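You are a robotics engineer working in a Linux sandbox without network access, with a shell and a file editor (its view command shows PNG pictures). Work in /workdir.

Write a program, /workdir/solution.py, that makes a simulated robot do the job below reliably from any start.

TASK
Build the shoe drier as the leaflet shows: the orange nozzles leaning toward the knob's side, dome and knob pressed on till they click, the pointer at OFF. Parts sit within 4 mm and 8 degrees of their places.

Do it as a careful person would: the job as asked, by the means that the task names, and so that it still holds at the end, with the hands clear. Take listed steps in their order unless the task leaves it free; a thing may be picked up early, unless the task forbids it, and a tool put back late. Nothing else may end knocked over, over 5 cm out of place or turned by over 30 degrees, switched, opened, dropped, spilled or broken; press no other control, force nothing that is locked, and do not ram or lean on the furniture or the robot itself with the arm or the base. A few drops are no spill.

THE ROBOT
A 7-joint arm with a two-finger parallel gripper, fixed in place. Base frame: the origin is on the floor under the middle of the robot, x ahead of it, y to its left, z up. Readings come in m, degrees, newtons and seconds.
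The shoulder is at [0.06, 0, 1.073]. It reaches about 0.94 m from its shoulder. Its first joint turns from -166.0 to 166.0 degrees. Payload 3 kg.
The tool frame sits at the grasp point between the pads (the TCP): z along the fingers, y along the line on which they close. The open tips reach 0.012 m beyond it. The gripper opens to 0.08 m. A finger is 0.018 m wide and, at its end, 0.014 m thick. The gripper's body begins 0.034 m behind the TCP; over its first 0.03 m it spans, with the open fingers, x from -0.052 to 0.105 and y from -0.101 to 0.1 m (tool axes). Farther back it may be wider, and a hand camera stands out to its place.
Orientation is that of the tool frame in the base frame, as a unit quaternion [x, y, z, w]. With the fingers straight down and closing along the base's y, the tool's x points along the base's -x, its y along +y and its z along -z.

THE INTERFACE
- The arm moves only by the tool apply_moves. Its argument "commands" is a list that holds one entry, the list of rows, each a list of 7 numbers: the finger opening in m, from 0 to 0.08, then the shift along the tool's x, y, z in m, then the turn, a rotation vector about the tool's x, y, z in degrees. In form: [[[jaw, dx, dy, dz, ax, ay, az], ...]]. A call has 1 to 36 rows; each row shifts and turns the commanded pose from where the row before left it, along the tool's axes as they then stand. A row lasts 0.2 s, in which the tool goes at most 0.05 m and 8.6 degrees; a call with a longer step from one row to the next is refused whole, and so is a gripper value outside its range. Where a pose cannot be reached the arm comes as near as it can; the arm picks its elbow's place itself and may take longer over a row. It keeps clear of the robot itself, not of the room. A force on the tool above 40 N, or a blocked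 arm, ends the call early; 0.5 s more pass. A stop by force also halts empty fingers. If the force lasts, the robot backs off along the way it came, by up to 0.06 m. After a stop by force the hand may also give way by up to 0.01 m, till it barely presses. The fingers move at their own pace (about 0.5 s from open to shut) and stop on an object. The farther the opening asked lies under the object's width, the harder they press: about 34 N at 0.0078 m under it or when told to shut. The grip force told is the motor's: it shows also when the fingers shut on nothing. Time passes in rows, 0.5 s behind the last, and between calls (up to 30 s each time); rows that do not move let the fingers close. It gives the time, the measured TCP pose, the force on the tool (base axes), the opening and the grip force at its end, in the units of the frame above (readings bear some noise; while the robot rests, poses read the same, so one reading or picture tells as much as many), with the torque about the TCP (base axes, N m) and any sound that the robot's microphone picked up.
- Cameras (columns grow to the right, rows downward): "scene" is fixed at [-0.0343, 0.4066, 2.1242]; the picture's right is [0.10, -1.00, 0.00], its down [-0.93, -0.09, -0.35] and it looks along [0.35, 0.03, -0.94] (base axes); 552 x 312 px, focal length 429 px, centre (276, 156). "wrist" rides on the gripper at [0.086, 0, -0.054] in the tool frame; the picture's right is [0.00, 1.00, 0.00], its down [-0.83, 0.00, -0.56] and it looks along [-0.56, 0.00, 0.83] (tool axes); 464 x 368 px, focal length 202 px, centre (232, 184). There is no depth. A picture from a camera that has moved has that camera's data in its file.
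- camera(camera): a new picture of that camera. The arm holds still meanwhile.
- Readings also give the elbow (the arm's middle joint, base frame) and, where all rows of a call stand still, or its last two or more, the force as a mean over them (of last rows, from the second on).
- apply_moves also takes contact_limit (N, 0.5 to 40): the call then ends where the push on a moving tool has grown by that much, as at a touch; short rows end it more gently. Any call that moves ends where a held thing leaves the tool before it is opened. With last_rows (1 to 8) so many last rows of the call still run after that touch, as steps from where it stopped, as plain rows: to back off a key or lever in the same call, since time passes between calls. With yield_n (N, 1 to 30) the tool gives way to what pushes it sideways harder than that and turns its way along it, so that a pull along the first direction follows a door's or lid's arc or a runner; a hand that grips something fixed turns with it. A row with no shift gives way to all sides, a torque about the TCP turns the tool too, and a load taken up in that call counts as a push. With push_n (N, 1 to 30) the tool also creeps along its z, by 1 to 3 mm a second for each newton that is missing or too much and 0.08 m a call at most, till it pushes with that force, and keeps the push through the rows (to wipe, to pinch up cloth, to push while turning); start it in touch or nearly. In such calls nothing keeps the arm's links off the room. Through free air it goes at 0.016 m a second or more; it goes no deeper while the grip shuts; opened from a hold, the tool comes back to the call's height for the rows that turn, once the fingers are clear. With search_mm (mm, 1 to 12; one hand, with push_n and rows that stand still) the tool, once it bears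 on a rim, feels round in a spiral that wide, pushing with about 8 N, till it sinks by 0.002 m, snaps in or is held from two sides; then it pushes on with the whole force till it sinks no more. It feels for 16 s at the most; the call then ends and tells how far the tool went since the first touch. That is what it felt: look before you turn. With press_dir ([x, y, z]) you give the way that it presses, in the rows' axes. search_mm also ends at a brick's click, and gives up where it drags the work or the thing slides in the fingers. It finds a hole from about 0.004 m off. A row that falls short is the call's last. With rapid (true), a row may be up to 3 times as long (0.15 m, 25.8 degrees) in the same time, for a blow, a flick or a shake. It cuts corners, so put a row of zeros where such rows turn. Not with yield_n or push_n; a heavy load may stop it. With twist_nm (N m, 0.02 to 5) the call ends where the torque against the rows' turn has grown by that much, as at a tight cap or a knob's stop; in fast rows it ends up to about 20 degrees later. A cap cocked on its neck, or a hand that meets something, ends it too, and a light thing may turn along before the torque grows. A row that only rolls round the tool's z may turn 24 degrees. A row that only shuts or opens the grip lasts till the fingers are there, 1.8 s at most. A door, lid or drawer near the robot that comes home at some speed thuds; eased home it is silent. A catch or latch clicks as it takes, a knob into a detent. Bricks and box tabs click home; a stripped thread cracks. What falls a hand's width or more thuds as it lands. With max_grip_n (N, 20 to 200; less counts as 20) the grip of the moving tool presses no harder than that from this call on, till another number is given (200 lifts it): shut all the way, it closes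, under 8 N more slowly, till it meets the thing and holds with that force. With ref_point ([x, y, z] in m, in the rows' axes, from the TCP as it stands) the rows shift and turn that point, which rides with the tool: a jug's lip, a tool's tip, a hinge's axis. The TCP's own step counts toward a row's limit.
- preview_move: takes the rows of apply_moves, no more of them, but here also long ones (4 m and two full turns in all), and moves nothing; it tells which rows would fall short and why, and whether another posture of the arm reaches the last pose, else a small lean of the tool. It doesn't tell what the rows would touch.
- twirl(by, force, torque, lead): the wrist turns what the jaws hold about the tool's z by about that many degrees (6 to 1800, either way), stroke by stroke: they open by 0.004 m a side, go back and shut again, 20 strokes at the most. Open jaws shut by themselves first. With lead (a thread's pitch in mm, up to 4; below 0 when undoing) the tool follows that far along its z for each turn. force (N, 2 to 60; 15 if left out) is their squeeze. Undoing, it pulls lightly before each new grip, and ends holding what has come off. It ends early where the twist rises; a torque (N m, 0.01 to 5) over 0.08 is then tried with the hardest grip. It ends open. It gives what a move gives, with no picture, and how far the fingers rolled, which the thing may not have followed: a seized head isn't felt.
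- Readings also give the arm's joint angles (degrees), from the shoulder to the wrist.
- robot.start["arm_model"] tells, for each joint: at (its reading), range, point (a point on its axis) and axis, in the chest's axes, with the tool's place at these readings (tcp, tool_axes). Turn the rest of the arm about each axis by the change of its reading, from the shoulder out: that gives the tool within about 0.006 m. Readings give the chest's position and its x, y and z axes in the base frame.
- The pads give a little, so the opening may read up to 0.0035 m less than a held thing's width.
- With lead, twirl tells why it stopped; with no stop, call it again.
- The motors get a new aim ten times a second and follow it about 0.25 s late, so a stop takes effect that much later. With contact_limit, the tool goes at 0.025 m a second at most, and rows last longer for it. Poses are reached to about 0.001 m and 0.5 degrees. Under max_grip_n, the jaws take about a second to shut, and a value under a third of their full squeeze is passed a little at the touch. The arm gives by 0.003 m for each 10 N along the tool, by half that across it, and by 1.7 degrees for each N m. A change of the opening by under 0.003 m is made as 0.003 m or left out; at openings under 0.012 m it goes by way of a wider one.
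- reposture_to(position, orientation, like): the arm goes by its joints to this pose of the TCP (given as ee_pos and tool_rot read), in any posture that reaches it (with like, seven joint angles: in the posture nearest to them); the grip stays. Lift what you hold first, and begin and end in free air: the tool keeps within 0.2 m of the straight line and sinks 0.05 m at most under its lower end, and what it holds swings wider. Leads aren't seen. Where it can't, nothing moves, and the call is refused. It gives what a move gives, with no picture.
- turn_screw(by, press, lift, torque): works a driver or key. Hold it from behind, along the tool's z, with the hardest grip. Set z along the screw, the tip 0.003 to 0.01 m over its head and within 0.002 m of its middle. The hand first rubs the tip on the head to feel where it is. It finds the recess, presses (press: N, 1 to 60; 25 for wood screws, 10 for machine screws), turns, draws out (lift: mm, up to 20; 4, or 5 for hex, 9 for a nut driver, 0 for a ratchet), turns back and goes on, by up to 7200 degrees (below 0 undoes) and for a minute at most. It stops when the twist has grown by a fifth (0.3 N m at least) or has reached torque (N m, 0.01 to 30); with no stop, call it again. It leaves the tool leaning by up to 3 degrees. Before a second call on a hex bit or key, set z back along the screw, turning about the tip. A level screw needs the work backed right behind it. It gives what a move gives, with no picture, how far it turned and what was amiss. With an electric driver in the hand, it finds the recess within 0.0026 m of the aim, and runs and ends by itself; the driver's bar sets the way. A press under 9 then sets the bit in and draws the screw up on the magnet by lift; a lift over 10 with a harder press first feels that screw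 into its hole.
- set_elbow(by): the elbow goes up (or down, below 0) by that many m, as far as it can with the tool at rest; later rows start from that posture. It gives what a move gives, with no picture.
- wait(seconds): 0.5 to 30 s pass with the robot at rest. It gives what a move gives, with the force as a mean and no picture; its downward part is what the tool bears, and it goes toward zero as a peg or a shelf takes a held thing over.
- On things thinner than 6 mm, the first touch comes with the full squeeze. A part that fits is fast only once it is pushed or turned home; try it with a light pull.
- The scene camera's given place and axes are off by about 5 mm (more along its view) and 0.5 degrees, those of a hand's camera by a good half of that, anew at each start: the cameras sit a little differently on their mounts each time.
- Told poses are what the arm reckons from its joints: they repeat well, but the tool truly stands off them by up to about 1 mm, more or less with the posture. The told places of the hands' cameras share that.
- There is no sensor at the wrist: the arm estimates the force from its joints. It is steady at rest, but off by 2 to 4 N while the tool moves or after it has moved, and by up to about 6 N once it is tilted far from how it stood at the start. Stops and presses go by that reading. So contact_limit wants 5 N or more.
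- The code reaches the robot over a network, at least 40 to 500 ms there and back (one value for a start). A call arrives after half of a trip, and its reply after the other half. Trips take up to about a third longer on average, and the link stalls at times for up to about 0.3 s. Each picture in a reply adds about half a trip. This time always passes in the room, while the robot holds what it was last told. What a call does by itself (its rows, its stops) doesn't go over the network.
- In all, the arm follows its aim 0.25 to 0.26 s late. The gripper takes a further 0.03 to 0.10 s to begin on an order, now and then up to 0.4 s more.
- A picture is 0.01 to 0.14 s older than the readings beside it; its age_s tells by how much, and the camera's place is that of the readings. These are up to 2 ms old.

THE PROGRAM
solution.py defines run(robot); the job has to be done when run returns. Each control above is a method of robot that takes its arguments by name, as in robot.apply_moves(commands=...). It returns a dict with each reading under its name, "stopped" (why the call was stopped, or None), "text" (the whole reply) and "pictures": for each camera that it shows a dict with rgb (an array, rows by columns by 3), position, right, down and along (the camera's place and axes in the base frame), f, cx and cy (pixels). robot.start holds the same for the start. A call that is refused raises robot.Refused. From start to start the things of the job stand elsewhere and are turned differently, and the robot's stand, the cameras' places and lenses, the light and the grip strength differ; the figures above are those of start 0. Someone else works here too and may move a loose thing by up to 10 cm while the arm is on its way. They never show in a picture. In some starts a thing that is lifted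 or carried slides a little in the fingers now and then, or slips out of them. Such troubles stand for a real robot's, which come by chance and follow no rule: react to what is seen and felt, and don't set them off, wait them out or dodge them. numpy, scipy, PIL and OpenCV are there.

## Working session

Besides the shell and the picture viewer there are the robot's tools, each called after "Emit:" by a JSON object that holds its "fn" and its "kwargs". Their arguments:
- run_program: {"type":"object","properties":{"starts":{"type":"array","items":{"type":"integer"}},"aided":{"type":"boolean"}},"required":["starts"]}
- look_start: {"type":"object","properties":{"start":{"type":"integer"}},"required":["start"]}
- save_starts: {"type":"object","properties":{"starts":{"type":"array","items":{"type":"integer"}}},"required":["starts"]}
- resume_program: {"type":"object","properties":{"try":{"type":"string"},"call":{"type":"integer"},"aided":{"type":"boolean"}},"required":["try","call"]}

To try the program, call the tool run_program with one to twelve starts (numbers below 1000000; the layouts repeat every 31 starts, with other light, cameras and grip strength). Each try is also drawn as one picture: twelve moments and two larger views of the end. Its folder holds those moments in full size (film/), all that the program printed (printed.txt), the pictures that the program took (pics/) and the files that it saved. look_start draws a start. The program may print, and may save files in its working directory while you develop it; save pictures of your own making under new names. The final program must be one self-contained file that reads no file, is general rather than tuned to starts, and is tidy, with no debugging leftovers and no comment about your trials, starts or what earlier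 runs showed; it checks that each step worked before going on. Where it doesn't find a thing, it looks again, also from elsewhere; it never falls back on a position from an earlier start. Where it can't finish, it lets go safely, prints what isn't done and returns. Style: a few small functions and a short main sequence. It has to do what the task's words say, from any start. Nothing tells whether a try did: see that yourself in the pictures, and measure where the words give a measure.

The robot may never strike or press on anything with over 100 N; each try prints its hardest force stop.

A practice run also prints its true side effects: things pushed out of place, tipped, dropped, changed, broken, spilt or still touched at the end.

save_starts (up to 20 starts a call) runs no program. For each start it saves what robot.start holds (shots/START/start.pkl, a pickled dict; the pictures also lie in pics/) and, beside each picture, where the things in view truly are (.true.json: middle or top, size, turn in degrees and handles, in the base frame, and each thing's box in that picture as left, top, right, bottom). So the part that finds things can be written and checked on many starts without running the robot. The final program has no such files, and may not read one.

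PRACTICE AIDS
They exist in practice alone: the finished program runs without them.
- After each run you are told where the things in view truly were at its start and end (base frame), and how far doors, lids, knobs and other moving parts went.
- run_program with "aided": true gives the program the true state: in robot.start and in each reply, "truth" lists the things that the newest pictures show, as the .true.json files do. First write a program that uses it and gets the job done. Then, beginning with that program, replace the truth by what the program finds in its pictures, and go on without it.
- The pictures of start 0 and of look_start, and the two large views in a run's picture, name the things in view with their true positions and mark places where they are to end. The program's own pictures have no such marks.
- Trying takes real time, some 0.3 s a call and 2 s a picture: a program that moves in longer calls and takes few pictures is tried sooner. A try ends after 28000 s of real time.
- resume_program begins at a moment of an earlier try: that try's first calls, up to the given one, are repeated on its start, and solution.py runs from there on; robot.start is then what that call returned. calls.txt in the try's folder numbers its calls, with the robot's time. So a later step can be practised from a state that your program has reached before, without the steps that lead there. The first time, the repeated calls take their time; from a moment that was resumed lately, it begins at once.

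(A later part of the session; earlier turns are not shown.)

```bash
cd /workdir && ls && wc -l src/*.py && cat src/a_shapes.py src/b_vision.py
```

```text
built.py
col.pkl
col0.py
col1.py
col2.py
crops.py
dev.py
ed.py
fit0.py
fit1.pkl
kin0.py
lg.py
lib0.py
lib1.py
lib2.py
mk.py
mont.py
ov.py
pics
runs
s1.py
shapes0.py
shots
show.py
solution.py
src
start0
t_blk.py
t_cls.py
t_e.py
t_find.py
t_k.py
t_l.py
t_o.py
t_plan.py
t_plan2.py
t_sc.py
t_seat.py
t_seat2.py
t_v.py
util.py
v
  204 src/a_shapes.py
  211 src/b_vision.py
  181 src/c_find.py
  293 src/d_plan.py
   88 src/dev_suffix.py
   82 src/e_hand.py
  261 src/f_task.py
 1320 total
"""Builds the shoe drier.

The wrist camera surveys the table, and models of the parts are fitted to the edges in its
pictures. Each part is then gripped, measured in the hand, set on its seat and checked.
Lengths are in metres and angles in degrees, unless a name or a comment says otherwise.
"""
import functools
import itertools
from dataclasses import dataclass, replace

import cv2
import numpy as np
from scipy import ndimage
from scipy.spatial import Delaunay, cKDTree
from scipy.spatial.transform import Rotation

TABLE = 0.74
SHOULDER = np.array([0.06, 0.0, 1.073])
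UP = np.array([0.0, 0.0, 1.0])


class Trouble(Exception):
    """A step did not go as planned."""


# ---------------------------------------------------------------- poses

def unit(v):
    return v / (np.linalg.norm(v, axis=-1, keepdims=True) + 1e-30)


def dot(a, b):
    return np.sum(a * b, axis=-1)


def cross2(a, b):
    return a[..., 0] * b[..., 1] - a[..., 1] * b[..., 0]


def frame(position=(0, 0, 0), turn=(0, 0, 0)):
    """A 4 x 4 pose from a position and a rotation vector."""
    pose = np.eye(4)
    pose[:3, :3] = Rotation.from_rotvec(np.radians(turn)).as_matrix()
    pose[:3, 3] = position
    return pose


def upright(x, y, z, yaw=0.0):
    return frame((x, y, z), (0, 0, yaw))


def inverse(pose):
    return np.linalg.inv(pose)


def carry(pose, points):
    return points @ pose[:3, :3].T + pose[:3, 3]


def raised(pose, height):
    return frame(height * UP) @ pose


def turn_of(pose):
    return np.degrees(Rotation.from_matrix(pose[:3, :3]).as_rotvec())


def yaw_of(pose):
    return np.degrees(np.arctan2(pose[1, 0], pose[0, 0]))


def close(pose, other, distance, angle):
    step = inverse(pose) @ other
    return np.linalg.norm(step[:3, 3]) < distance and np.linalg.norm(turn_of(step)) < angle


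def bearing_of(point):
    return np.degrees(np.arctan2(point[..., 1] - SHOULDER[1], point[..., 0] - SHOULDER[0]))


def reach_of(point):
    return np.linalg.norm((point - SHOULDER)[..., :2], axis=-1)


def around_robot(bearing, reach, height):
    return carry(upright(*SHOULDER[:2], height, bearing), np.array([reach, 0, 0]))


def tool_pose(position, heading, lean=0.0):
    """The tool with its camera facing the heading and its fingers leaning that way."""
    return upright(*position, heading) @ frame(turn=(0, 180 - lean, 0))


# ---------------------------------------------------------------- shapes
# A shape is a set of lofts through rounded rectangles, in millimetres:
# (height, half length, half width, corner radius, centre x, centre y).

def rings(section, profile, at=(0, 0)):
    """The section, grown by each (height, offset) of the profile."""
    return [(z, *np.add(section, grow), *at) for z, grow in profile]


def solid(loft):
    def cap(ring):
        return (ring[0], *np.multiply(ring[1:4], 0.01), *ring[4:])
    return [cap(loft[0]), *loft, cap(loft[-1])]


def hollow(loft):
    return [*loft, loft[0]]


def puck(radius, height, foot, top, at=(0, 0), z=0):
    profile = [(z, -foot), (z + foot, 0), (z + height - top, 0), (z + height, -top)]
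    return solid(rings([radius] * 3, profile, at))


def tube(section, height, wall, bevel, at=(0, 0), z=0):
    profile = [(z, -bevel), (z + bevel, 0), (z + height - bevel, 0), (z + height, -bevel),
               (z + height, -wall), (z, -wall)]
    return hollow(rings(section, profile, at))


def socket(section, height, at):
    return solid(rings(section, [(55, 0), (54.5 + height, 0), (55 + height, -0.5)], at))


def nozzle(*sections):
    return solid([(z, a, b, r, 0, y) for z, a, b, r, y in sections])


class Shape:
    """A triangle mesh with its edges, and points spread over its surface."""

    def __init__(self, *lofts, facets=5):
        around = 4 * facets + 4
        angle = np.concatenate([np.linspace(k, k + 1, facets + 1) for k in range(4)]) * np.pi / 2
        corner = np.repeat([(1, 1), (-1, 1), (-1, -1), (1, -1)], facets + 1, axis=0)
        vertices, faces = [], []
        for loft in lofts:
            first, bands = around * len(vertices), len(loft) - 1
            closed = loft[0] == loft[-1]
            for z, a, b, r, x, y in loft[:bands + (not closed)]:
                r = min(r, 0.999 * a, 0.999 * b)
                xy = corner * (a - r, b - r) + r * np.c_[np.cos(angle), np.sin(angle)] + (x, y)
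                vertices.append(np.c_[xy, np.full(around, z)] / 1000)
            band, i = np.divmod(np.arange(bands * around), around)
            low, high, j = band * around, (band + 1) % (bands + (not closed)) * around, (i + 1) % around
            faces += [first + np.c_[low + i, low + j, high + j], first + np.c_[low + i, high + j, high + i]]
        self.vertices, self.faces = np.vstack(vertices), np.vstack(faces)
        owner = {(f[k - 1], f[k]): n for n, f in enumerate(self.faces.tolist()) for k in range(3)}
        self.edges = np.array([(a, b, n, owner[b, a]) for (a, b), n in owner.items() if (b, a) in owner])
        p, q, r = self.vertices[self.faces.T]
        normal = unit(np.cross(q - p, r - p))
        a, b, left, right = self.edges.T
        self.creases = (dot(normal[left], normal[right]) < 0.64) & (a < b)
        self.skin = self.spread(0.005)

    def spread(self, spacing):
        points = []
        for p, q, r in self.vertices[self.faces]:
            s, t = np.meshgrid(*(np.linspace(0, 1, 2 + int(np.linalg.norm(e) / spacing)) for e in (q - p, r - q)))
            points.append(p + s.reshape(-1, 1) * (q - p + t.reshape(-1, 1) * (r - q)))
        points = np.vstack(points)
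        return points[np.unique(np.round(points / spacing), axis=0, return_index=True)[1]]


BIG_SOCKETS = [(-60, 34), (60, 34)]
GLOVE_SOCKETS = [(-120, -55), (120, -55)]
RING, SHAFT = (-45, -52), (45, -52)

SHAPES = {
    "base": Shape(solid(rings((149.5, 89.5, 5), [(8, 0), (51.2, 0), (55, -3.8)])),
                  *(socket((16.4, 20.4, 12.3), 23.5, at) for at in BIG_SOCKETS),
                  *(socket((15.4, 12.4, 10.4), 23, at) for at in GLOVE_SOCKETS),
                  tube([22.4] * 3, 12, 3.9, 0.5, RING, 55),
                  puck(6.9, 1.5, 0.1, 0.1, SHAFT, 55), puck(2.7, 11.4, 0.1, 0.1, SHAFT, 55)),
    "plug": Shape(puck(17.5, 31, 1.5, 1.5), facets=8),
    "dome": Shape(puck(25.6, 37.3, 0.5, 3.4), facets=8),
    "knob": Shape(puck(14.4, 20, 0.3, 1.6), solid(rings((1.5, 6.3, 0.1), [(20, 0), (20.1, 0)], (0, 6.7))), facets=8),
    "collar": Shape(hollow(rings((16.9, 20.9, 12.6), [(0, 0), (0, 25.1), (8.4, 28), (8.4, 24.9), (2.6, 21.9),
                                                      (2.6, 3.2), (22, 3.2), (22, 0)]))),
    "long duct": Shape(tube((13, 17, 9), 160, 2.7, 1.3)),
    "short duct": Shape(tube((12, 9, 7.3), 100, 2.7, 1.3)),
    "shoe nozzle": Shape(nozzle((0, 16.4, 20.6, 12.8, 0), (21.3, 16.4, 20.6, 12.8, 0), (32.2, 17.1, 21.2, 13.1, -2.4),
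                                (45.4, 17.4, 21.4, 14.9, -10.4), (55.8, 15.1, 19.2, 10.9, -21),
                                (61.5, 9.4, 12.5, 6, -31.3))),
    "glove nozzle": Shape(nozzle((0, 15.6, 12.5, 10.6, 0), (18.1, 15.6, 12.5, 10.6, 0), (29.1, 21.7, 10.7, 8.8, 0),
                                 (35.4, 24.9, 9.9, 7.6, 0), (55.7, 24.9, 10.1, 8.2, 0), (65.3, 20, 8.2, 6.6, 0),
                                 (69.7, 10.8, 4.6, 2.6, 0))),
    "leaflet": Shape(solid([(0, 210, 96.5, 1, 0, 0), (265, 210, 2, 1, 0, 52)]), facets=1),
}


@dataclass(eq=False)
class Thing:
    kind: str
    pose: np.ndarray
    seat: object = None

    @property
    def shape(self):
        return SHAPES[self.kind]


# ---------------------------------------------------------------- pictures
# A colour is told by its log brightness, redness and blueness against the table's:
# their means, their spreads, and how redness follows brightness and blueness both.

COLOURS = {
    "wood": ((0.1, 0.0, 0.0), (0.45, 0.028, 0.035), (-0.04, 0.03, -0.6)),
    "green": ((0.4, -0.32, 0.1), (0.3, 0.022, 0.022), (0.0, 0.06, 0.2)),
    "white": ((0.5, -0.16, 0.14), (0.35, 0.025, 0.025), (-0.05, 0.09, -0.7)),
    "grey": ((-0.3, -0.22, 0.2), (0.45, 0.028, 0.028), (0.0, 0.02, -0.2)),
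    "cedar": ((0.05, 0.22, -0.11), (0.35, 0.047, 0.036), (-0.11, 0.16, -0.85)),
    "orange": ((0.0, 0.42, -0.49), (0.35, 0.05, 0.08), (-0.16, 0.28, -2.0)),
    "yellow": ((0.3, 0.0, -0.85), (0.35, 0.035, 0.16), (-0.14, 0.34, -2.2)),
}
WOOD, GREEN, WHITE, GREY, CEDAR, ORANGE, YELLOW = np.eye(len(COLOURS), dtype=np.float32)
COLOUR_OF = {"base": GREEN, "plug": CEDAR, "dome": WHITE + GREY, "knob": GREY, "collar": GREY,
             "long duct": WHITE + GREY, "short duct": WHITE + GREY, "shoe nozzle": ORANGE, "glove nozzle": YELLOW,
             "leaflet": 1 - WOOD}
FINGER = [(0.009, -0.001, 0.014, 0.010), (0.009, -0.001, 0.016, -0.009), (0.011, 0.009, 0.027, -0.022),
          (0.011, 0.008, 0.027, -0.045)]


def log_colour(rgb):
    log = np.log(rgb + 8.0)
    return np.stack([log[..., 1], log[..., 0] - log[..., 1], log[..., 2] - log[..., 1]], axis=-1)


def sample(image, pixels):
    """The image between its pixels; zero outside it."""
    flat = np.float32(pixels).reshape(-1, 2)
    grid = np.resize(flat, (len(flat) // 1024 + 1, 1024, 2))
    values = cv2.remap(image, grid, None, cv2.INTER_LINEAR).reshape(-1, *image.shape[2:])
    return values[:len(flat)].reshape(*np.shape(pixels)[:-1], *image.shape[2:])


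class Camera:
    """What is learnt about a camera: how it truly sits on its mount, and the table's colour in it."""

    def __init__(self):
        self.offset = np.eye(4)
        self.table_colour = None


class View:
    """A picture with its camera's pose and, for the wrist camera, the tool's pose and opening."""

    def __init__(self, picture, camera, tool=None, opening=None):
        self.rgb, self.camera, self.tool, self.opening = np.float32(picture["rgb"]), camera, tool, opening
        self.mount = frame(picture["position"])
        self.mount[:3, :3] = np.transpose([picture["right"], picture["down"], picture["along"]])
        self.focal, self.centre = picture["f"], np.array([picture["cx"], picture["cy"]]) - 0.5

    @property
    def pose(self):
        return self.mount @ self.camera.offset

    def project(self, points):
        local = carry(inverse(self.pose), points)
        depth = local[..., 2]
        return self.focal * local[..., :2] / np.maximum(depth, 1e-3)[..., None] + self.centre, depth

    def refresh(self):
        """Forgets what was worked out with an earlier offset of the camera."""
        for name in ("usable", "shares"):
            vars(self).pop(name, None)

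    def usable(self):
        """The pixels that the hand does not cover."""
        mask = np.pad(np.ones(np.subtract(self.rgb.shape[:2], 6), np.float32), 3)
        if self.tool is not None:
            for side, stretch in itertools.product((-1, 1), zip(FINGER, FINGER[1:])):
                corners = [(s * x, side * (self.opening / 2 + y), z) for x, *ys, z in stretch for y in ys for s in (-1, 1)]
                pixels = np.int32(np.round(self.project(carry(self.tool, np.array(corners)))[0]))
                cv2.fillConvexPoly(mask, cv2.convexHull(pixels), 0)
            mask[int(self.project(carry(self.tool, np.array([0.021, 0, -0.034])))[0][1]) - 6:] = 0
        return cv2.erode(mask, np.ones((5, 5)))

    def shares(self):
        """For each pixel, the chance of each of the colours."""
        seen = log_colour(cv2.GaussianBlur(self.rgb, (0, 0), 0.6)) - self.camera.table_colour
        odds = []
        for mean, spread, slope in COLOURS.values():
            light, red, blue = np.moveaxis(seen - mean, -1, 0)
            red = red - slope[0] * light
            blue = blue - slope[1] * light - slope[2] * red
            distance = (light / spread[0]) ** 2 + (red / spread[1]) ** 2 + (blue / spread[2]) ** 2
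            odds.append((1 + distance / 6) ** -4.5 / np.prod(spread))
        return np.float32(np.stack(odds, axis=-1) * (self.usable / (sum(odds) + 1))[..., None])


def table_colour(views, points):
    """The commonest colour at these points of the table."""
    seen = []
    for view in views:
        pixels = view.project(points)[0]
        seen.append(log_colour(sample(view.rgb, pixels)[sample(view.usable, pixels) > 0.9]))
    seen = np.vstack(seen)
    colour = np.median(seen, axis=0)
    for _ in range(5):
        colour = np.median(seen[np.linalg.norm((seen - colour) * (0.2, 1, 1), axis=1) < 0.1], axis=0)
    return colour


# ---------------------------------------------------------------- fitting shapes to edges

def facing(thing, view):
    """The projected vertices, their depths, and each face's area: above zero where it faces the camera."""
    pixels, depth = view.project(carry(thing.pose, thing.shape.vertices))
    a, b, c = pixels[thing.shape.faces.T]
    return pixels, depth, cross2(c - a, b - a) * (depth[thing.shape.faces].min(axis=1) > 0.015)


def hidden(view, pixels, depth, things):
    """Which of these projected points lie behind one of the things."""
    behind = np.zeros(len(pixels), bool)
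    for thing in things:
        corners, depths, area = facing(thing, view)
        faces, area = thing.shape.faces[area > 1e-3], area[area > 1e-3]
        triangles = corners[faces]
        low, high = triangles.min(axis=1), triangles.max(axis=1)
        near = np.flatnonzero(((pixels >= corners.min(axis=0)) & (pixels <= corners.max(axis=0))).all(axis=1))
        u, v = pixels[near].T[..., None]
        point, face = np.nonzero((u >= low[:, 0]) & (u <= high[:, 0]) & (v >= low[:, 1]) & (v <= high[:, 1]))
        arms = triangles[face] - pixels[near[point], None]
        weights = cross2(np.roll(arms, 1, axis=1), np.roll(arms, -1, axis=1)) / area[face, None]
        covers = (weights >= 0).all(axis=1) & (dot(weights, 1 / depths[faces[face]]) * (depth[near[point]] - 0.0015) > 1)
        behind[near[point[covers]]] = True
    return behind


def outline(thing, view, others):
    """Points on the thing's visible contours and creases, with their outward normals in the picture."""
    pixels, depth, area = facing(thing, view)
    a, b, left, right = thing.shape.edges.T
    shown = (area[left] > 1e-3) & ((area[right] < 0) | thing.shape.creases)
    a, b = a[shown], b[shown]
    lengths = np.minimum(np.linalg.norm(pixels[b] - pixels[a], axis=1), 1000)
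    along = np.arange(1, lengths.sum(), 2.0)
    edge = np.searchsorted(np.cumsum(lengths), along)
    part = 1 - (np.cumsum(lengths)[edge] - along) / lengths[edge]
    a, b = a[edge], b[edge]
    part = part * depth[a] / (part * depth[a] + (1 - part) * depth[b])
    vertices = carry(thing.pose, thing.shape.vertices)
    points = vertices[a] + part[:, None] * (vertices[b] - vertices[a])
    normals = unit(pixels[b] - pixels[a])[:, ::-1] * (-1, 1)
    pixels, depth = view.project(points)
    keep = np.flatnonzero(sample(view.usable, pixels) > 0.9)
    keep = keep[~hidden(view, pixels[keep] + 0.4 * normals[keep], depth[keep], {thing, *others})]
    return points[keep], normals[keep]


def nearest_edges(view, pixels, normals, width):
    """How far along each normal the picture has an edge, and how clear that edge is (0 to 1)."""
    steps = np.arange(-3 * width - 1.5, 3 * width + 1.6, 0.25)
    line = pixels[:, None] + steps[:, None] * normals[:, None]
    sideways = normals[:, None, ::-1] * (1, -1)
    profile = np.mean([sample(view.rgb, line + k * sideways) for k in (-1, 0, 1)], axis=0)
    profile = ndimage.gaussian_filter1d(np.sqrt(profile + 4), 1.5, axis=1)
    slope, steps = np.linalg.norm(profile[:, 4:] - profile[:, :-4], axis=-1), steps[3:-3]
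    before, here, after = slope[:, :-2], slope[:, 1:-1], slope[:, 2:]
    merit = ((here >= after) & (here > before)) * np.sqrt(here) * np.exp(-0.5 * (steps / width) ** 2)
    best = np.arange(len(pixels)), merit.argmax(axis=1)
    bend = np.minimum(before[best] - 2 * here[best] + after[best], -1e-6)
    offsets = steps[best[1]] + np.clip(0.125 * (before[best] - after[best]) / bend, -0.2, 0.2)
    return offsets, here[best] ** 2 / (here[best] ** 2 + 0.5) * (merit[best] > 0)


def motion_rows(points, pulls, axes):
    """How far each point goes along its pull for a small shift and turn in these axes."""
    return np.c_[pulls @ axes[:3, :3], np.radians(np.cross(points - axes[:3, 3], pulls) @ axes[:3, :3])]


def fit(thing, views, others, slack, widths=(2, 1, 0.7), axes=None, camera_slack=None):
    """Moves the thing onto the edges in the views, within the slack (three shifts and three turns in
    the axes). With camera_slack, the camera's offset is fitted too."""
    camera = views[0].camera
    axes = frame(thing.pose[:3, 3]) if axes is None else axes
    stiffness = np.diag(np.r_[slack, camera_slack or [1e-9] * 6] ** -2.0)
    moved = np.zeros(12)
    for width in widths:
        matrix, pull = stiffness.copy(), -stiffness @ moved
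        for view in views:
            points, normals = outline(thing, view, others)
            pixels, depth = view.project(points)
            offsets, weights = nearest_edges(view, pixels, normals, width)
            weights = weights / (1 + (offsets / (0.7 * width)) ** 2) ** 2
            pulls = np.c_[normals * view.focal, -dot(normals, pixels - view.centre)] / depth[:, None]
            pulls = pulls @ view.pose[:3, :3].T
            rows = np.c_[motion_rows(points, pulls, axes), -motion_rows(points, pulls, view.pose)]
            matrix += rows.T @ (rows * weights[:, None])
            pull += rows.T @ (weights * offsets)
        step = np.linalg.solve(matrix, pull)
        moved += step
        thing.pose = axes @ frame(step[:3], step[3:6]) @ inverse(axes) @ thing.pose
        camera.offset = camera.offset @ frame(step[6:9], step[9:])


def agreement(thing, views, others):
    """How well the views show the thing's edges and colour at its pose (0 to 1)."""
    edges, colours = [], []
    for view in views:
        points, normals = outline(thing, view, others)
        pixels = view.project(points)[0]
        offsets, weights = nearest_edges(view, pixels, normals, 1)
        edges.append(np.sqrt(weights) * np.exp(-0.5 * (offsets / 0.7) ** 2))
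        colours.append(sample(view.shares, pixels - 2.5 * normals) @ COLOUR_OF[thing.kind])
    edges, colours = np.concatenate(edges), np.concatenate(colours)
    return edges.sum() / (len(edges) + 15) * min(1.0, 0.1 + 3 * colours.sum() / (len(edges) + 1))
```

```bash
cd /workdir && cat src/c_find.py src/d_plan.py
```

```text
# ---------------------------------------------------------------- finding things

CELL = 0.004
LEVELS = np.array([0.005, 0.015, 0.025, 0.038, 0.052, 0.068, 0.09, 0.115, 0.14, 0.158, 0.19])
ON_TABLE = (0.02, 0.02, 0.0003, 0.05, 0.05, 30)
YAWS = {"plug": [0], "dome": [0], "knob": [0], "shoe nozzle": range(0, 360, 30)}


def table_grid(centre, half, cell=CELL):
    steps = np.arange(-half, half, cell)
    x, y = np.meshgrid(centre[0] + steps, centre[1] + steps, indexing="ij")
    return np.stack([x, y, np.full_like(x, TABLE)], axis=-1)


def footprint(points, grow=0.0):
    """The points' outline from above, grown, as a mask of cells around the origin."""
    half = int((abs(points[:, :2]).max() + max(grow, 0)) / CELL) + 2
    mask = np.ones((8 * half + 4, 8 * half + 4), np.uint8)
    cv2.fillConvexPoly(mask, cv2.convexHull(np.int32(points[:, 1::-1] / CELL * 4 + 4 * half + 2)), 0)
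    distance = cv2.distanceTransform(mask, cv2.DIST_L2, 3) * CELL / 4
    return cv2.resize(np.float32(distance <= grow), None, fx=0.25, fy=0.25, interpolation=cv2.INTER_AREA)


def means(image, points):
    """For each cell, the image's mean under the points and in a band around them."""
    inner, outer = footprint(points, 0.002), footprint(points, 0.02)
    under, both = cv2.filter2D(image, -1, inner), cv2.filter2D(image, -1, outer)
    return under / inner.sum(), (both - under) / (outer.sum() - inner.sum())


def unexplained(view, known):
    """The view's colours without those that the known things account for."""
    shares = view.shares.copy()
    for thing in known:
        pixels, depth = view.project(carry(thing.pose, thing.shape.skin))
        if np.any(depth > 0.03):
            mask = np.zeros(shares.shape[:2], np.uint8)
            cv2.fillConvexPoly(mask, cv2.convexHull(np.int32(np.round(pixels[depth > 0.03]))), 1)
            shares[cv2.dilate(mask, np.ones((5, 5))) > 0] *= 1 - np.maximum(COLOUR_OF[thing.kind], WHITE + GREY)
    return shares


class Votes:
    """The colours that the views agree on above a part of the table, the known things left out."""

    def __init__(self, views, centre, half, known=()):
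        self.views, self.grid = views, table_grid(centre, half)
        pictures, self.levels = [unexplained(view, known) for view in views], []
        for height in LEVELS:
            total = sum(sample(picture, view.project(self.grid + height * UP)[0])
                        for view, picture in zip(views, pictures))
            self.levels.append(total / np.maximum(total.sum(axis=-1, keepdims=True), min(len(views), 2.5)))

    def likeness(self, kind, rest):
        """For each cell, how much the space above it looks like this kind of thing resting so."""
        skin = carry(rest, SHAPES[kind].skin)
        if kind == "leaflet":
            under, around = means(self.levels[0] @ WOOD, skin)
            return around - 4 * under
        top, body, around, above = skin[:, 2].max(), [], [], []
        for height, level in zip(LEVELS, self.levels):
            own = level @ COLOUR_OF[kind]
            section = footprint(skin[abs(skin[:, 2] - min(height, top)) < 0.005])
            if height < top:
                body.append(cv2.filter2D(own - 0.3 * (level @ WOOD), -1, section / section.sum()))
                around.append(own)
            elif top + 0.015 < height < top + 0.06:
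                above.append(cv2.filter2D(own, -1, section / section.sum()))
        return np.mean(body, axis=0) - means(np.mean(around, axis=0), skin)[1] - 0.3 * sum(above) / max(len(above), 1)

    def bare_places(self, things):
        """Places of the table amid the things that show nothing but wood, at a handy reach."""
        wood = ndimage.uniform_filter(self.levels[0] @ WOOD, 15)[::4, ::4]
        grid = self.grid[::4, ::4]
        among = Delaunay(np.vstack([carry(thing.pose, thing.shape.vertices)[:, :2] for thing in things]))
        return grid[(wood > 0.6) & (among.find_simplex(grid[..., :2]) >= 0) & (abs(reach_of(grid) - 0.57) < 0.16)]

    def guesses(self, kind, rests, known):
        """The likely places of such a thing, best first, each with its likeness and its best poses."""
        scores = np.array([self.likeness(kind, rest) for rest in rests])
        best = scores.max(axis=0)
        cells = np.argwhere((best == ndimage.maximum_filter(best, 7)) & (best > 0.05))
        for i, j in cells[np.argsort(-best[tuple(cells.T)])]:
            if not any(covers(thing, self.grid[i, j], 0.008) for thing in known):
                yield best[i, j], [frame(self.grid[i, j]) @ rests[n] for n in np.argsort(-scores[:, i, j])[:6]]


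def middle(thing):
    vertices = thing.shape.vertices
    return carry(thing.pose, (vertices.min(axis=0) + vertices.max(axis=0)) / 2)


def covers(thing, place, margin):
    """Whether the thing stands over this place of the table."""
    hull = cv2.convexHull(np.float32(carry(thing.pose, thing.shape.vertices)[:, :2]))
    return cv2.pointPolygonTest(hull, (float(place[0]), float(place[1])), True) > -margin


def standing(yaws):
    return [upright(0, 0, 0, yaw) for yaw in yaws]


def best_views(views, point, count):
    """The nearest views that show this point."""
    def remoteness(view):
        pixel, depth = view.project(point)
        return depth + 10 * (sample(view.usable, pixel[None])[0] < 0.9)
    return sorted(views, key=remoteness)[:count]


def aim_pointer(knob, views):
    """Turns the knob's model to where the views show its white pointer."""
    angles = np.radians(np.arange(0, 360, 5))
    spokes = np.linspace(0.004, 0.011, 8)[:, None, None] * np.c_[-np.sin(angles), np.cos(angles), 0 * angles]
    light = 0
    for view in views:
        pixels, depth = view.project(carry(knob.pose, spokes + 0.02 * UP))
        light = light + np.mean(sample(view.rgb, pixels).mean(axis=-1) / depth ** 2, axis=0)
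    best = ndimage.gaussian_filter1d(light, 2, mode="wrap").argmax()
    knob.pose = knob.pose @ upright(0, 0, 0, np.degrees(angles[best]))


def settle(kind, poses, views, others):
    """The part that fits the views best, starting from these poses, after its agreement with them."""
    trials = [Thing(kind, pose) for pose in poses]
    views = best_views(views, middle(trials[0]), 5)
    near = views[0].project(middle(trials[0]))[1] < 0.22
    for part in trials:
        fit(part, views, others, ON_TABLE, (6, 4) * int(near) + (3, 2, 1.5))
        if kind == "knob":
            aim_pointer(part, views)
        fit(part, views, others, ON_TABLE, (1, 1))
    return max(((agreement(part, views, others), part) for part in trials), key=lambda trial: trial[0])


def find_parts(votes, kind, count, known):
    """Up to so many parts of this kind, besides the known things."""
    rests, trials, found = standing(YAWS.get(kind, range(0, 180, 30))), [], []
    for likeness, poses in itertools.islice(votes.guesses(kind, rests, known), count + 2):
        score, part = settle(kind, poses, votes.views, known)
        trials.append((score + likeness, part))
    for score, part in sorted(trials, key=lambda trial: -trial[0]):
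        if score > 0.45 and not any(covers(other, middle(part), 0.004) for other in known + found):
            found.append(part)
    return found[:count]


def find_base(views, place):
    """The drier's base near this place, or None. Fitting it also tells how the camera sits on its mount."""
    camera, trials = views[0].camera, []
    for _, poses in itertools.islice(Votes(views, place, 0.35).guesses("base", standing(range(0, 180, 4)), []), 1):
        for turn in (0, 180):
            base, camera.offset = Thing("base", poses[0] @ upright(0, 0, 0, turn)), np.eye(4)
            fit(base, views, [], ON_TABLE, (8, 6, 5, 4, 3, 2, 1.5, 1, 0.7), camera_slack=[0.004] * 3 + [0.8] * 3)
            trials.append((agreement(base, views, []), base, camera.offset))
    score, base, camera.offset = max(trials, key=lambda trial: trial[0], default=(0, None, np.eye(4)))
    return base if score > 0.35 else None


def find_leaflet(views, base):
    """The leaflet's board, which faces the robot from behind the base; a list of one or none."""
    rests = standing(bearing_of(base.pose[:3, 3]) - 90 + np.arange(-36, 37, 3))
    for _, poses in Votes(views, base.pose[:3, 3], 0.6, [base]).guesses("leaflet", rests, [base]):
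        leaflet = Thing("leaflet", poses[0])
        fit(leaflet, views, [base], ON_TABLE, (6, 4, 3, 2, 1))
        return [leaflet]
    return []


def rough_base_place(view):
    """Where a view from high above shows the most green within the arm's reach."""
    grid = table_grid(SHOULDER, 0.9, 0.01)
    pixels = view.project(grid + 0.055 * UP)[0]
    colour = log_colour(sample(view.rgb, pixels))
    seen = (sample(view.usable, pixels) > 0.9) & (abs(reach_of(grid) - 0.65) < 0.25)
    colour -= np.median(colour[seen], axis=0)
    green = seen & (colour[..., 1] < -0.15) & (abs(colour[..., 1] + colour[..., 2] + 0.27) < 0.14)
    amount = ndimage.uniform_filter(np.float32(green), 17)
    return grid[np.unravel_index(amount.argmax(), amount.shape)], amount.max()


# ---------------------------------------------------------------- the arm's reach and room
# Links: (offset from the joint before, joint axis). Balls: (x, y, z, radius with a margin).

LINKS = [(SHOULDER, UP), ((0, 0, 0), (0, 1, 0)), ((0, 0, 0.316), UP), ((0.0825, 0, 0), (0, 1, 0)),
         ((-0.0825, 0, 0.384), UP), ((0, 0, 0), (0, 1, 0)), ((-0.088, 0, 0.207), UP)]
JOINT_RANGE = np.array([(-155, -90, -1, 34, -150, 12, -200), (155, 95, 1, 165, 150, 170, 110)])
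FOREARM = np.array([(0, 0, 0, 0.063), (0, 0.07, 0, 0.068), (0, 0.06, -0.09, 0.066), (0, 0.02, -0.18, 0.072),
                    (0, 0, -0.27, 0.072), (0.04, 0, -0.36, 0.08)])
PALM = np.array([(0, y, z, r - taper * y * y) for y in np.linspace(-0.084, 0.084, 13)
                 for z, r, taper in ((-0.057, 0.029, 0.6), (-0.08, 0.035, 1.2))]
                + [(-0.04, y, z, 0.018) for y in (-0.008, 0.008) for z in (-0.05, -0.068)]
                + [(0.095, 0, -0.06, 0.028), (0.06, 0, -0.075, 0.016), (0, -0.06, -0.125, 0.04)]
                + [(0, 0, z, 0.052) for z in (-0.125, -0.16, -0.2, -0.24)])
HOVER = 0.045


def hand_balls(opening):
    finger = [(x, 0.007, z, 0.009) for x in (-0.003, 0.003) for z in (0.001, -0.007)] + [(0, 0.017, -0.025, 0.015)]
    return np.vstack([PALM, [(x, side * (y + opening / 2), z, r) for x, y, z, r in finger for side in (-1, 1)]])


def part_balls(part, grip):
    """Balls around a part that has this pose in the tool's frame."""
    skin = carry(grip, part.shape.skin)
    skin = skin[np.unique(np.round(skin / 0.015), axis=0, return_index=True)[1]]
    return np.c_[skin, np.full(len(skin), 0.008)]


def joints_for(tools):
    """The elbow-up joint angles for each tool pose."""
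    tip, fingers = tools[:, :3, 3] - SHOULDER, tools[:, :3, 2]
    upper, lower = np.hypot(0.316, 0.0825), np.hypot(0.384, 0.0825)
    offset = unit(np.cross(fingers, np.cross(UP, tip)))
    for _ in range(14):
        x, y, z = (tip - 0.207 * fingers - 0.088 * offset).T
        span, swing, pitch = np.sqrt(x * x + y * y + z * z), np.arctan2(y, x), np.arctan2(np.hypot(x, y), z)
        rise, fall = (np.arccos(np.clip((a * a + span * span - b * b) / (2 * a * span), -1, 1))
                      for a, b in ((upper, lower), (lower, upper)))
        shoulder, slope = pitch - rise - np.arctan2(0.0825, 0.316), pitch + fall + np.arctan2(0.0825, 0.384)
        forearm = np.c_[np.sin(slope) * np.cos(swing), np.sin(slope) * np.sin(swing), np.cos(slope)]
        offset = unit(offset + 2 * unit(forearm - fingers * dot(forearm, fingers)[:, None]))
    side, hinge = np.c_[-np.sin(swing), np.cos(swing), 0 * swing], np.cross(offset, fingers)
    joints = np.degrees([swing, shoulder, 0 * swing, slope - shoulder,
                         np.arctan2(dot(np.cross(side, hinge), forearm), dot(side, hinge)),
                         np.arctan2(dot(forearm, offset), dot(forearm, fingers)),
                         np.arctan2(dot(offset, tools[:, :3, 1]), -dot(offset, tools[:, :3, 0]))]).T
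    joints[:, 6] = (joints[:, 6] + 225) % 360 - 225
    return joints


def in_range(joints, margin=0):
    return ((joints > JOINT_RANGE[0] - margin) & (joints < JOINT_RANGE[1] + margin)).all(axis=-1)


def link_poses(joints):
    """For each set of joint angles, the poses of the seven links; the last is the tool's."""
    poses = [np.eye(4)]
    for (offset, axis), angles in zip(LINKS, joints.T):
        step = np.tile(frame(offset), (len(joints), 1, 1))
        step[:, :3, :3] = Rotation.from_rotvec(np.outer(np.radians(angles), axis)).as_matrix()
        poses.append(poses[-1] @ step)
    return poses[1:]


class Room:
    """The table and the things on it, but for one, as obstacles."""

    def __init__(self, things, but=None):
        skins = [carry(thing.pose, thing.shape.skin) for thing in things if thing is not but]
        self.tree = cKDTree(np.vstack(skins + [np.zeros(3)]))

    def gaps(self, joints, balls):
        """For each set of joint angles, the free space around each ball of the hand and the forearm."""
        links = link_poses(joints)
        centres = np.hstack([link[:, None, :3, 3] + group[:, :3] @ link[:, :3, :3].transpose(0, 2, 1)
                             for link, group in ((links[6], balls), (links[4], FOREARM))])
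        distance = np.minimum(self.tree.query(centres, distance_upper_bound=0.11)[0], centres[..., 2] - TABLE)
        return distance - np.r_[balls[:, 3], FOREARM[:, 3]]

    def strain(self, tools, opening):
        """How awkward it is to lower the hand to each of these poses; infinite where it cannot be done."""
        shape, tools = tools.shape[:-2], tools.reshape(-1, 4, 4)
        strain = (np.degrees(np.arccos(np.clip(-tools[:, 2, 2], -1, 1))) / 16) ** 2
        for height in (0, HOVER / 2, HOVER + 0.015):
            joints = joints_for(raised(tools, height))
            live = np.isfinite(strain) & in_range(joints)
            strain[~live] = np.inf
            if live.any():
                gaps = self.gaps(joints[live], hand_balls(opening))
                cramp = np.sum(np.maximum(0, 1 - gaps / 0.012) ** 2, axis=1) + np.maximum(0, 4 - joints[live, 3] / 14) ** 2
                strain[live] += np.where(gaps.min(axis=1) > -0.002, cramp, np.inf)
        return strain.reshape(shape)


def between(start, goal, count):
    """Poses along the straight way, the start left out."""
    step = inverse(start) @ goal
    return np.array([start @ frame(step[:3, 3] * k / count, turn_of(step) * k / count) for k in range(1, count + 1)])


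def aloft(tool, height):
    """The pose lifted to this height, and drawn in as far as the arm's reach asks."""
    inward = -unit((tool[:3, 3] - SHOULDER) * (1, 1, 0))
    tools = np.array([frame(shift * inward) @ raised(tool, max(0, height - tool[2, 3]))
                      for shift in np.arange(0, 0.3, 0.01)])
    return tools[np.argmax(joints_for(tools)[:, 3] > JOINT_RANGE[0, 3] + 10)]


def route(room, start, goal, balls, floor):
    """The poses between which the arm swings on the lowest clear way from the start to the goal."""
    ways = []
    for height in np.arange(max(floor, min(start[2, 3], goal[2, 3])), 1.21, 0.02):
        first, last = aloft(start, height), aloft(goal, height)
        ends = joints_for(np.array([start, first, last, goal]))
        lifts = joints_for(np.vstack([between(start, first, 12), between(goal, last, 12)]))
        swing = np.linspace(ends[1], ends[2], 2 + int(abs(ends[1] - ends[2]).max() / 1.5))
        tight = np.clip(room.gaps(ends[[0, 3]], balls).min() - 0.002, -0.01, 0.003)
        spare = min(room.gaps(lifts, balls).min() - tight, room.gaps(swing, balls).min() - 0.02)
        if in_range(ends[1:3], 7).all():
            ways.append((spare, first, last))
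            if spare > 0:
                break
    spare, first, last = max(ways, key=lambda way: way[0], default=(-1, None, None))
    if spare < -0.008:
        raise Trouble("there is no clear way for the arm")
    return first, last


# ---------------------------------------------------------------- choosing grips

@dataclass
class Handling:
    """How a kind of part is gripped and put in."""
    symmetry: int  # the turn after which it looks the same
    height: float  # of the grip, over its foot
    sides: list  # (headings of the tool, width between the pads, drawback)
    entry: float  # how far it travels in its seat
    push: float = 10  # the least force that it is pressed home with
    leeway: float = 0.016  # what the fingers open beyond its width
    clicks: bool = False


ALL_ROUND = range(0, 360, 15)
HANDLING = {
    "plug": Handling(1, 0.0275, [([0], 0.035, 0)], 0.012, push=28),
    "dome": Handling(1, 0.026, [([0], 0.0512, 0)], 0.012, push=28, clicks=True),
    "knob": Handling(360, 0.017, [(ALL_ROUND, 0.0288, 0)], 0.010, push=28, clicks=True),
    "collar": Handling(180, 0.023, [([90], 0.0402, 0), ([0], 0.0482, 0.5)], 0.0235, leeway=0.009),
    "long duct": Handling(180, 0.143, [([90], 0.026, 0), ([0], 0.034, 1)], 0.0235),
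    "short duct": Handling(180, 0.085, [([0], 0.018, 0), ([90], 0.024, 2)], 0.023),
    "shoe nozzle": Handling(360, 0.042, [([90, 270], 0.0344, 0)], 0.0216),
    "glove nozzle": Handling(180, 0.052, [([0], 0.0202, 0), ([90], 0.0498, 4)], 0.018),
}
CROSSWISE = {"collar": 0.05, "long duct": 0.036, "short duct": 0.025}  # widths of grips that ignore the flats


@dataclass
class Move:
    """A way of taking a part to a goal: the tool's poses in the part's frame, for taking and for leaving it."""
    strain: float = np.inf
    part: Thing = None
    goal: np.ndarray = None
    take: np.ndarray = None
    leave: np.ndarray = None
    width: float = None

    @property
    def opening(self):
        return self.width + HANDLING[self.part.kind].leeway


@functools.lru_cache(maxsize=None)
def grips(kind, crosswise):
    """For each width, the tool's poses in the part's frame, with their drawbacks. The poses in a row
    differ only by the part's symmetry."""
    handling, classes, skin = HANDLING[kind], [], cKDTree(SHAPES[kind].skin)
    sides = handling.sides + ([(range(0, 180, 10), CROSSWISE[kind], 4)] if crosswise and kind in CROSSWISE else [])
    for headings, width, drawback in sides:
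        rows = list(itertools.product(headings, np.arange(-54, 55, 3 if crosswise else 4.5)))
        poses = np.array([[tool_pose(handling.height * UP, heading + turn, lean)
                           for turn in range(0, 360, max(handling.symmetry, 15))] for heading, lean in rows])
        clear = [np.all(skin.query(carry(pose, PALM[:, :3]))[0] > PALM[:, 3]) for pose in poses[:, 0]]
        classes.append((poses[clear], width, drawback + np.maximum(np.array(rows)[clear, 1], 0) / 18))
    return classes


def least(moves):
    return min(moves, key=lambda move: move.strain, default=Move())


def best_moves(part, goals, room, crosswise=False):
    """For each goal, the least awkward way of taking the part there."""
    moves = [Move(part=part, goal=goal) for goal in goals]
    for poses, width, drawbacks in grips(part.kind, crosswise):
        opening = width + HANDLING[part.kind].leeway
        takes = drawbacks[:, None] + 0.3 * room.strain(part.pose @ poses, opening)
        rows = np.argsort(takes.min(axis=1))[:60]
        poses, takes = poses[rows], takes[rows]
        leaves = room.strain(np.array(goals)[:, None, None] @ poses, opening)
        for n, strains in enumerate(takes.min(axis=1) + leaves.min(axis=2)):
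            row = strains.argmin()
            take, leave = poses[row, takes[row].argmin()], poses[row, leaves[n, row].argmin()]
            moves[n] = least([moves[n], Move(strains[row], part, goals[n], take, leave, width)])
    return moves


def best_move(part, goal, room, crosswise=False):
    return best_moves(part, [goal], room, crosswise)[0]


def twin(kind, pose, like):
    """Of the poses in which such a part looks the same, the one nearest to another."""
    symmetry = HANDLING[kind].symmetry
    return pose @ upright(0, 0, 0, symmetry * round(yaw_of(inverse(pose) @ like) / symmetry))


# ---------------------------------------------------------------- planning ahead
# A list of things begins with the drier's base.

@dataclass(eq=False)
class Seat:
    kind: str
    place: np.ndarray  # in the base's frame


LEAFLET_STEPS = [("plug", [RING], 55), ("dome", [RING], 55), ("knob", [SHAFT], 57), ("collar", BIG_SOCKETS, 55),
                 ("long duct", BIG_SOCKETS, 55), ("shoe nozzle", BIG_SOCKETS, 193.4),
                 ("short duct", GLOVE_SOCKETS, 55), ("glove nozzle", GLOVE_SOCKETS, 137)]
SEATS = [Seat(kind, frame(np.r_[at, height] / 1000)) for kind, places, height in LEAFLET_STEPS for at in places]
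AWKWARD = 4.5


def loose(things, kinds=HANDLING):
    return [thing for thing in things if thing.kind in kinds and not thing.seat]


def empty_seats(things):
    return [seat for seat in SEATS if all(thing.seat is not seat for thing in things)]


def easiest_move(seat, things):
    return least(best_move(part, things[0].pose @ seat.place, Room(things, part)) for part in loose(things, [seat.kind]))


def awkward_parts(seats, things):
    """The parts that will be hard to take when their turn comes, each with its goal and the room at that time."""
    future = [replace(thing) for thing in things]
    for seat in seats:
        move = easiest_move(seat, future)
        if move.part:
            part, room = things[future.index(move.part)], Room(future, move.part)
            move.part.pose, move.part.seat = move.goal, seat
            if move.strain > AWKWARD and move.strain > AWKWARD + best_move(move.part, move.goal, room).strain:
                yield part, move.goal, room


def free_spots(things, bare, count):
    """The roomiest of the bare places of the table, now and once the drier is built."""
    built = things + [Thing(seat.kind, things[0].pose @ seat.place) for seat in SEATS]
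    skin = np.vstack([carry(thing.pose, thing.shape.skin[::4]) for thing in built])
    layers = [(cKDTree(skin[skin[:, 2] > TABLE + height, :2]), need) for height, need in ((-1, 0.08), (0.06, 0.15), (0.12, 0.2))]
    space = np.min([tree.query(bare[:, :2])[0] / need for tree, need in layers], axis=0)
    for _ in range(count):
        spot = bare[space.argmax()]
        space[np.linalg.norm(bare - spot, axis=1) < 0.08] = 0
        yield spot


def move_aside(part, things, bare, goal=None, later_room=None):
    """The best move of the part to a free spot, from which it may later have to go on to a goal."""
    spots = free_spots([thing for thing in things if thing is not part], bare, 4)
    places = [upright(*spot, bearing_of(spot) + turn) for spot in spots for turn in range(0, HANDLING[part.kind].symmetry, 90)]
    moves = best_moves(part, places, Room(things, part), crosswise=True)
    for move in moves:
        if later_room and np.isfinite(move.strain):
            move.strain += 0.5 * best_move(Thing(part.kind, move.goal), goal, later_room).strain
    return least(moves)


def clearing_move(seats, things, bare):
    """A move that makes an awkward part easier to take: of the part itself, or of a neighbour in its way."""
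    for part, goal, later_room in awkward_parts(seats, things):
        moves = [move_aside(part, things, bare, goal, later_room)]
        if moves[0].strain > 2 * AWKWARD:
            others = sorted(loose(things), key=lambda thing: np.linalg.norm(middle(thing) - middle(part)))
            for other in others[1:4]:
                move = move_aside(other, things, bare)
                move.strain += 2 + move_aside(part, [t for t in things if t is not other], bare, goal, later_room).strain
                moves.append(move)
        if np.isfinite(least(moves).strain):
            return least(moves)
    return None
```

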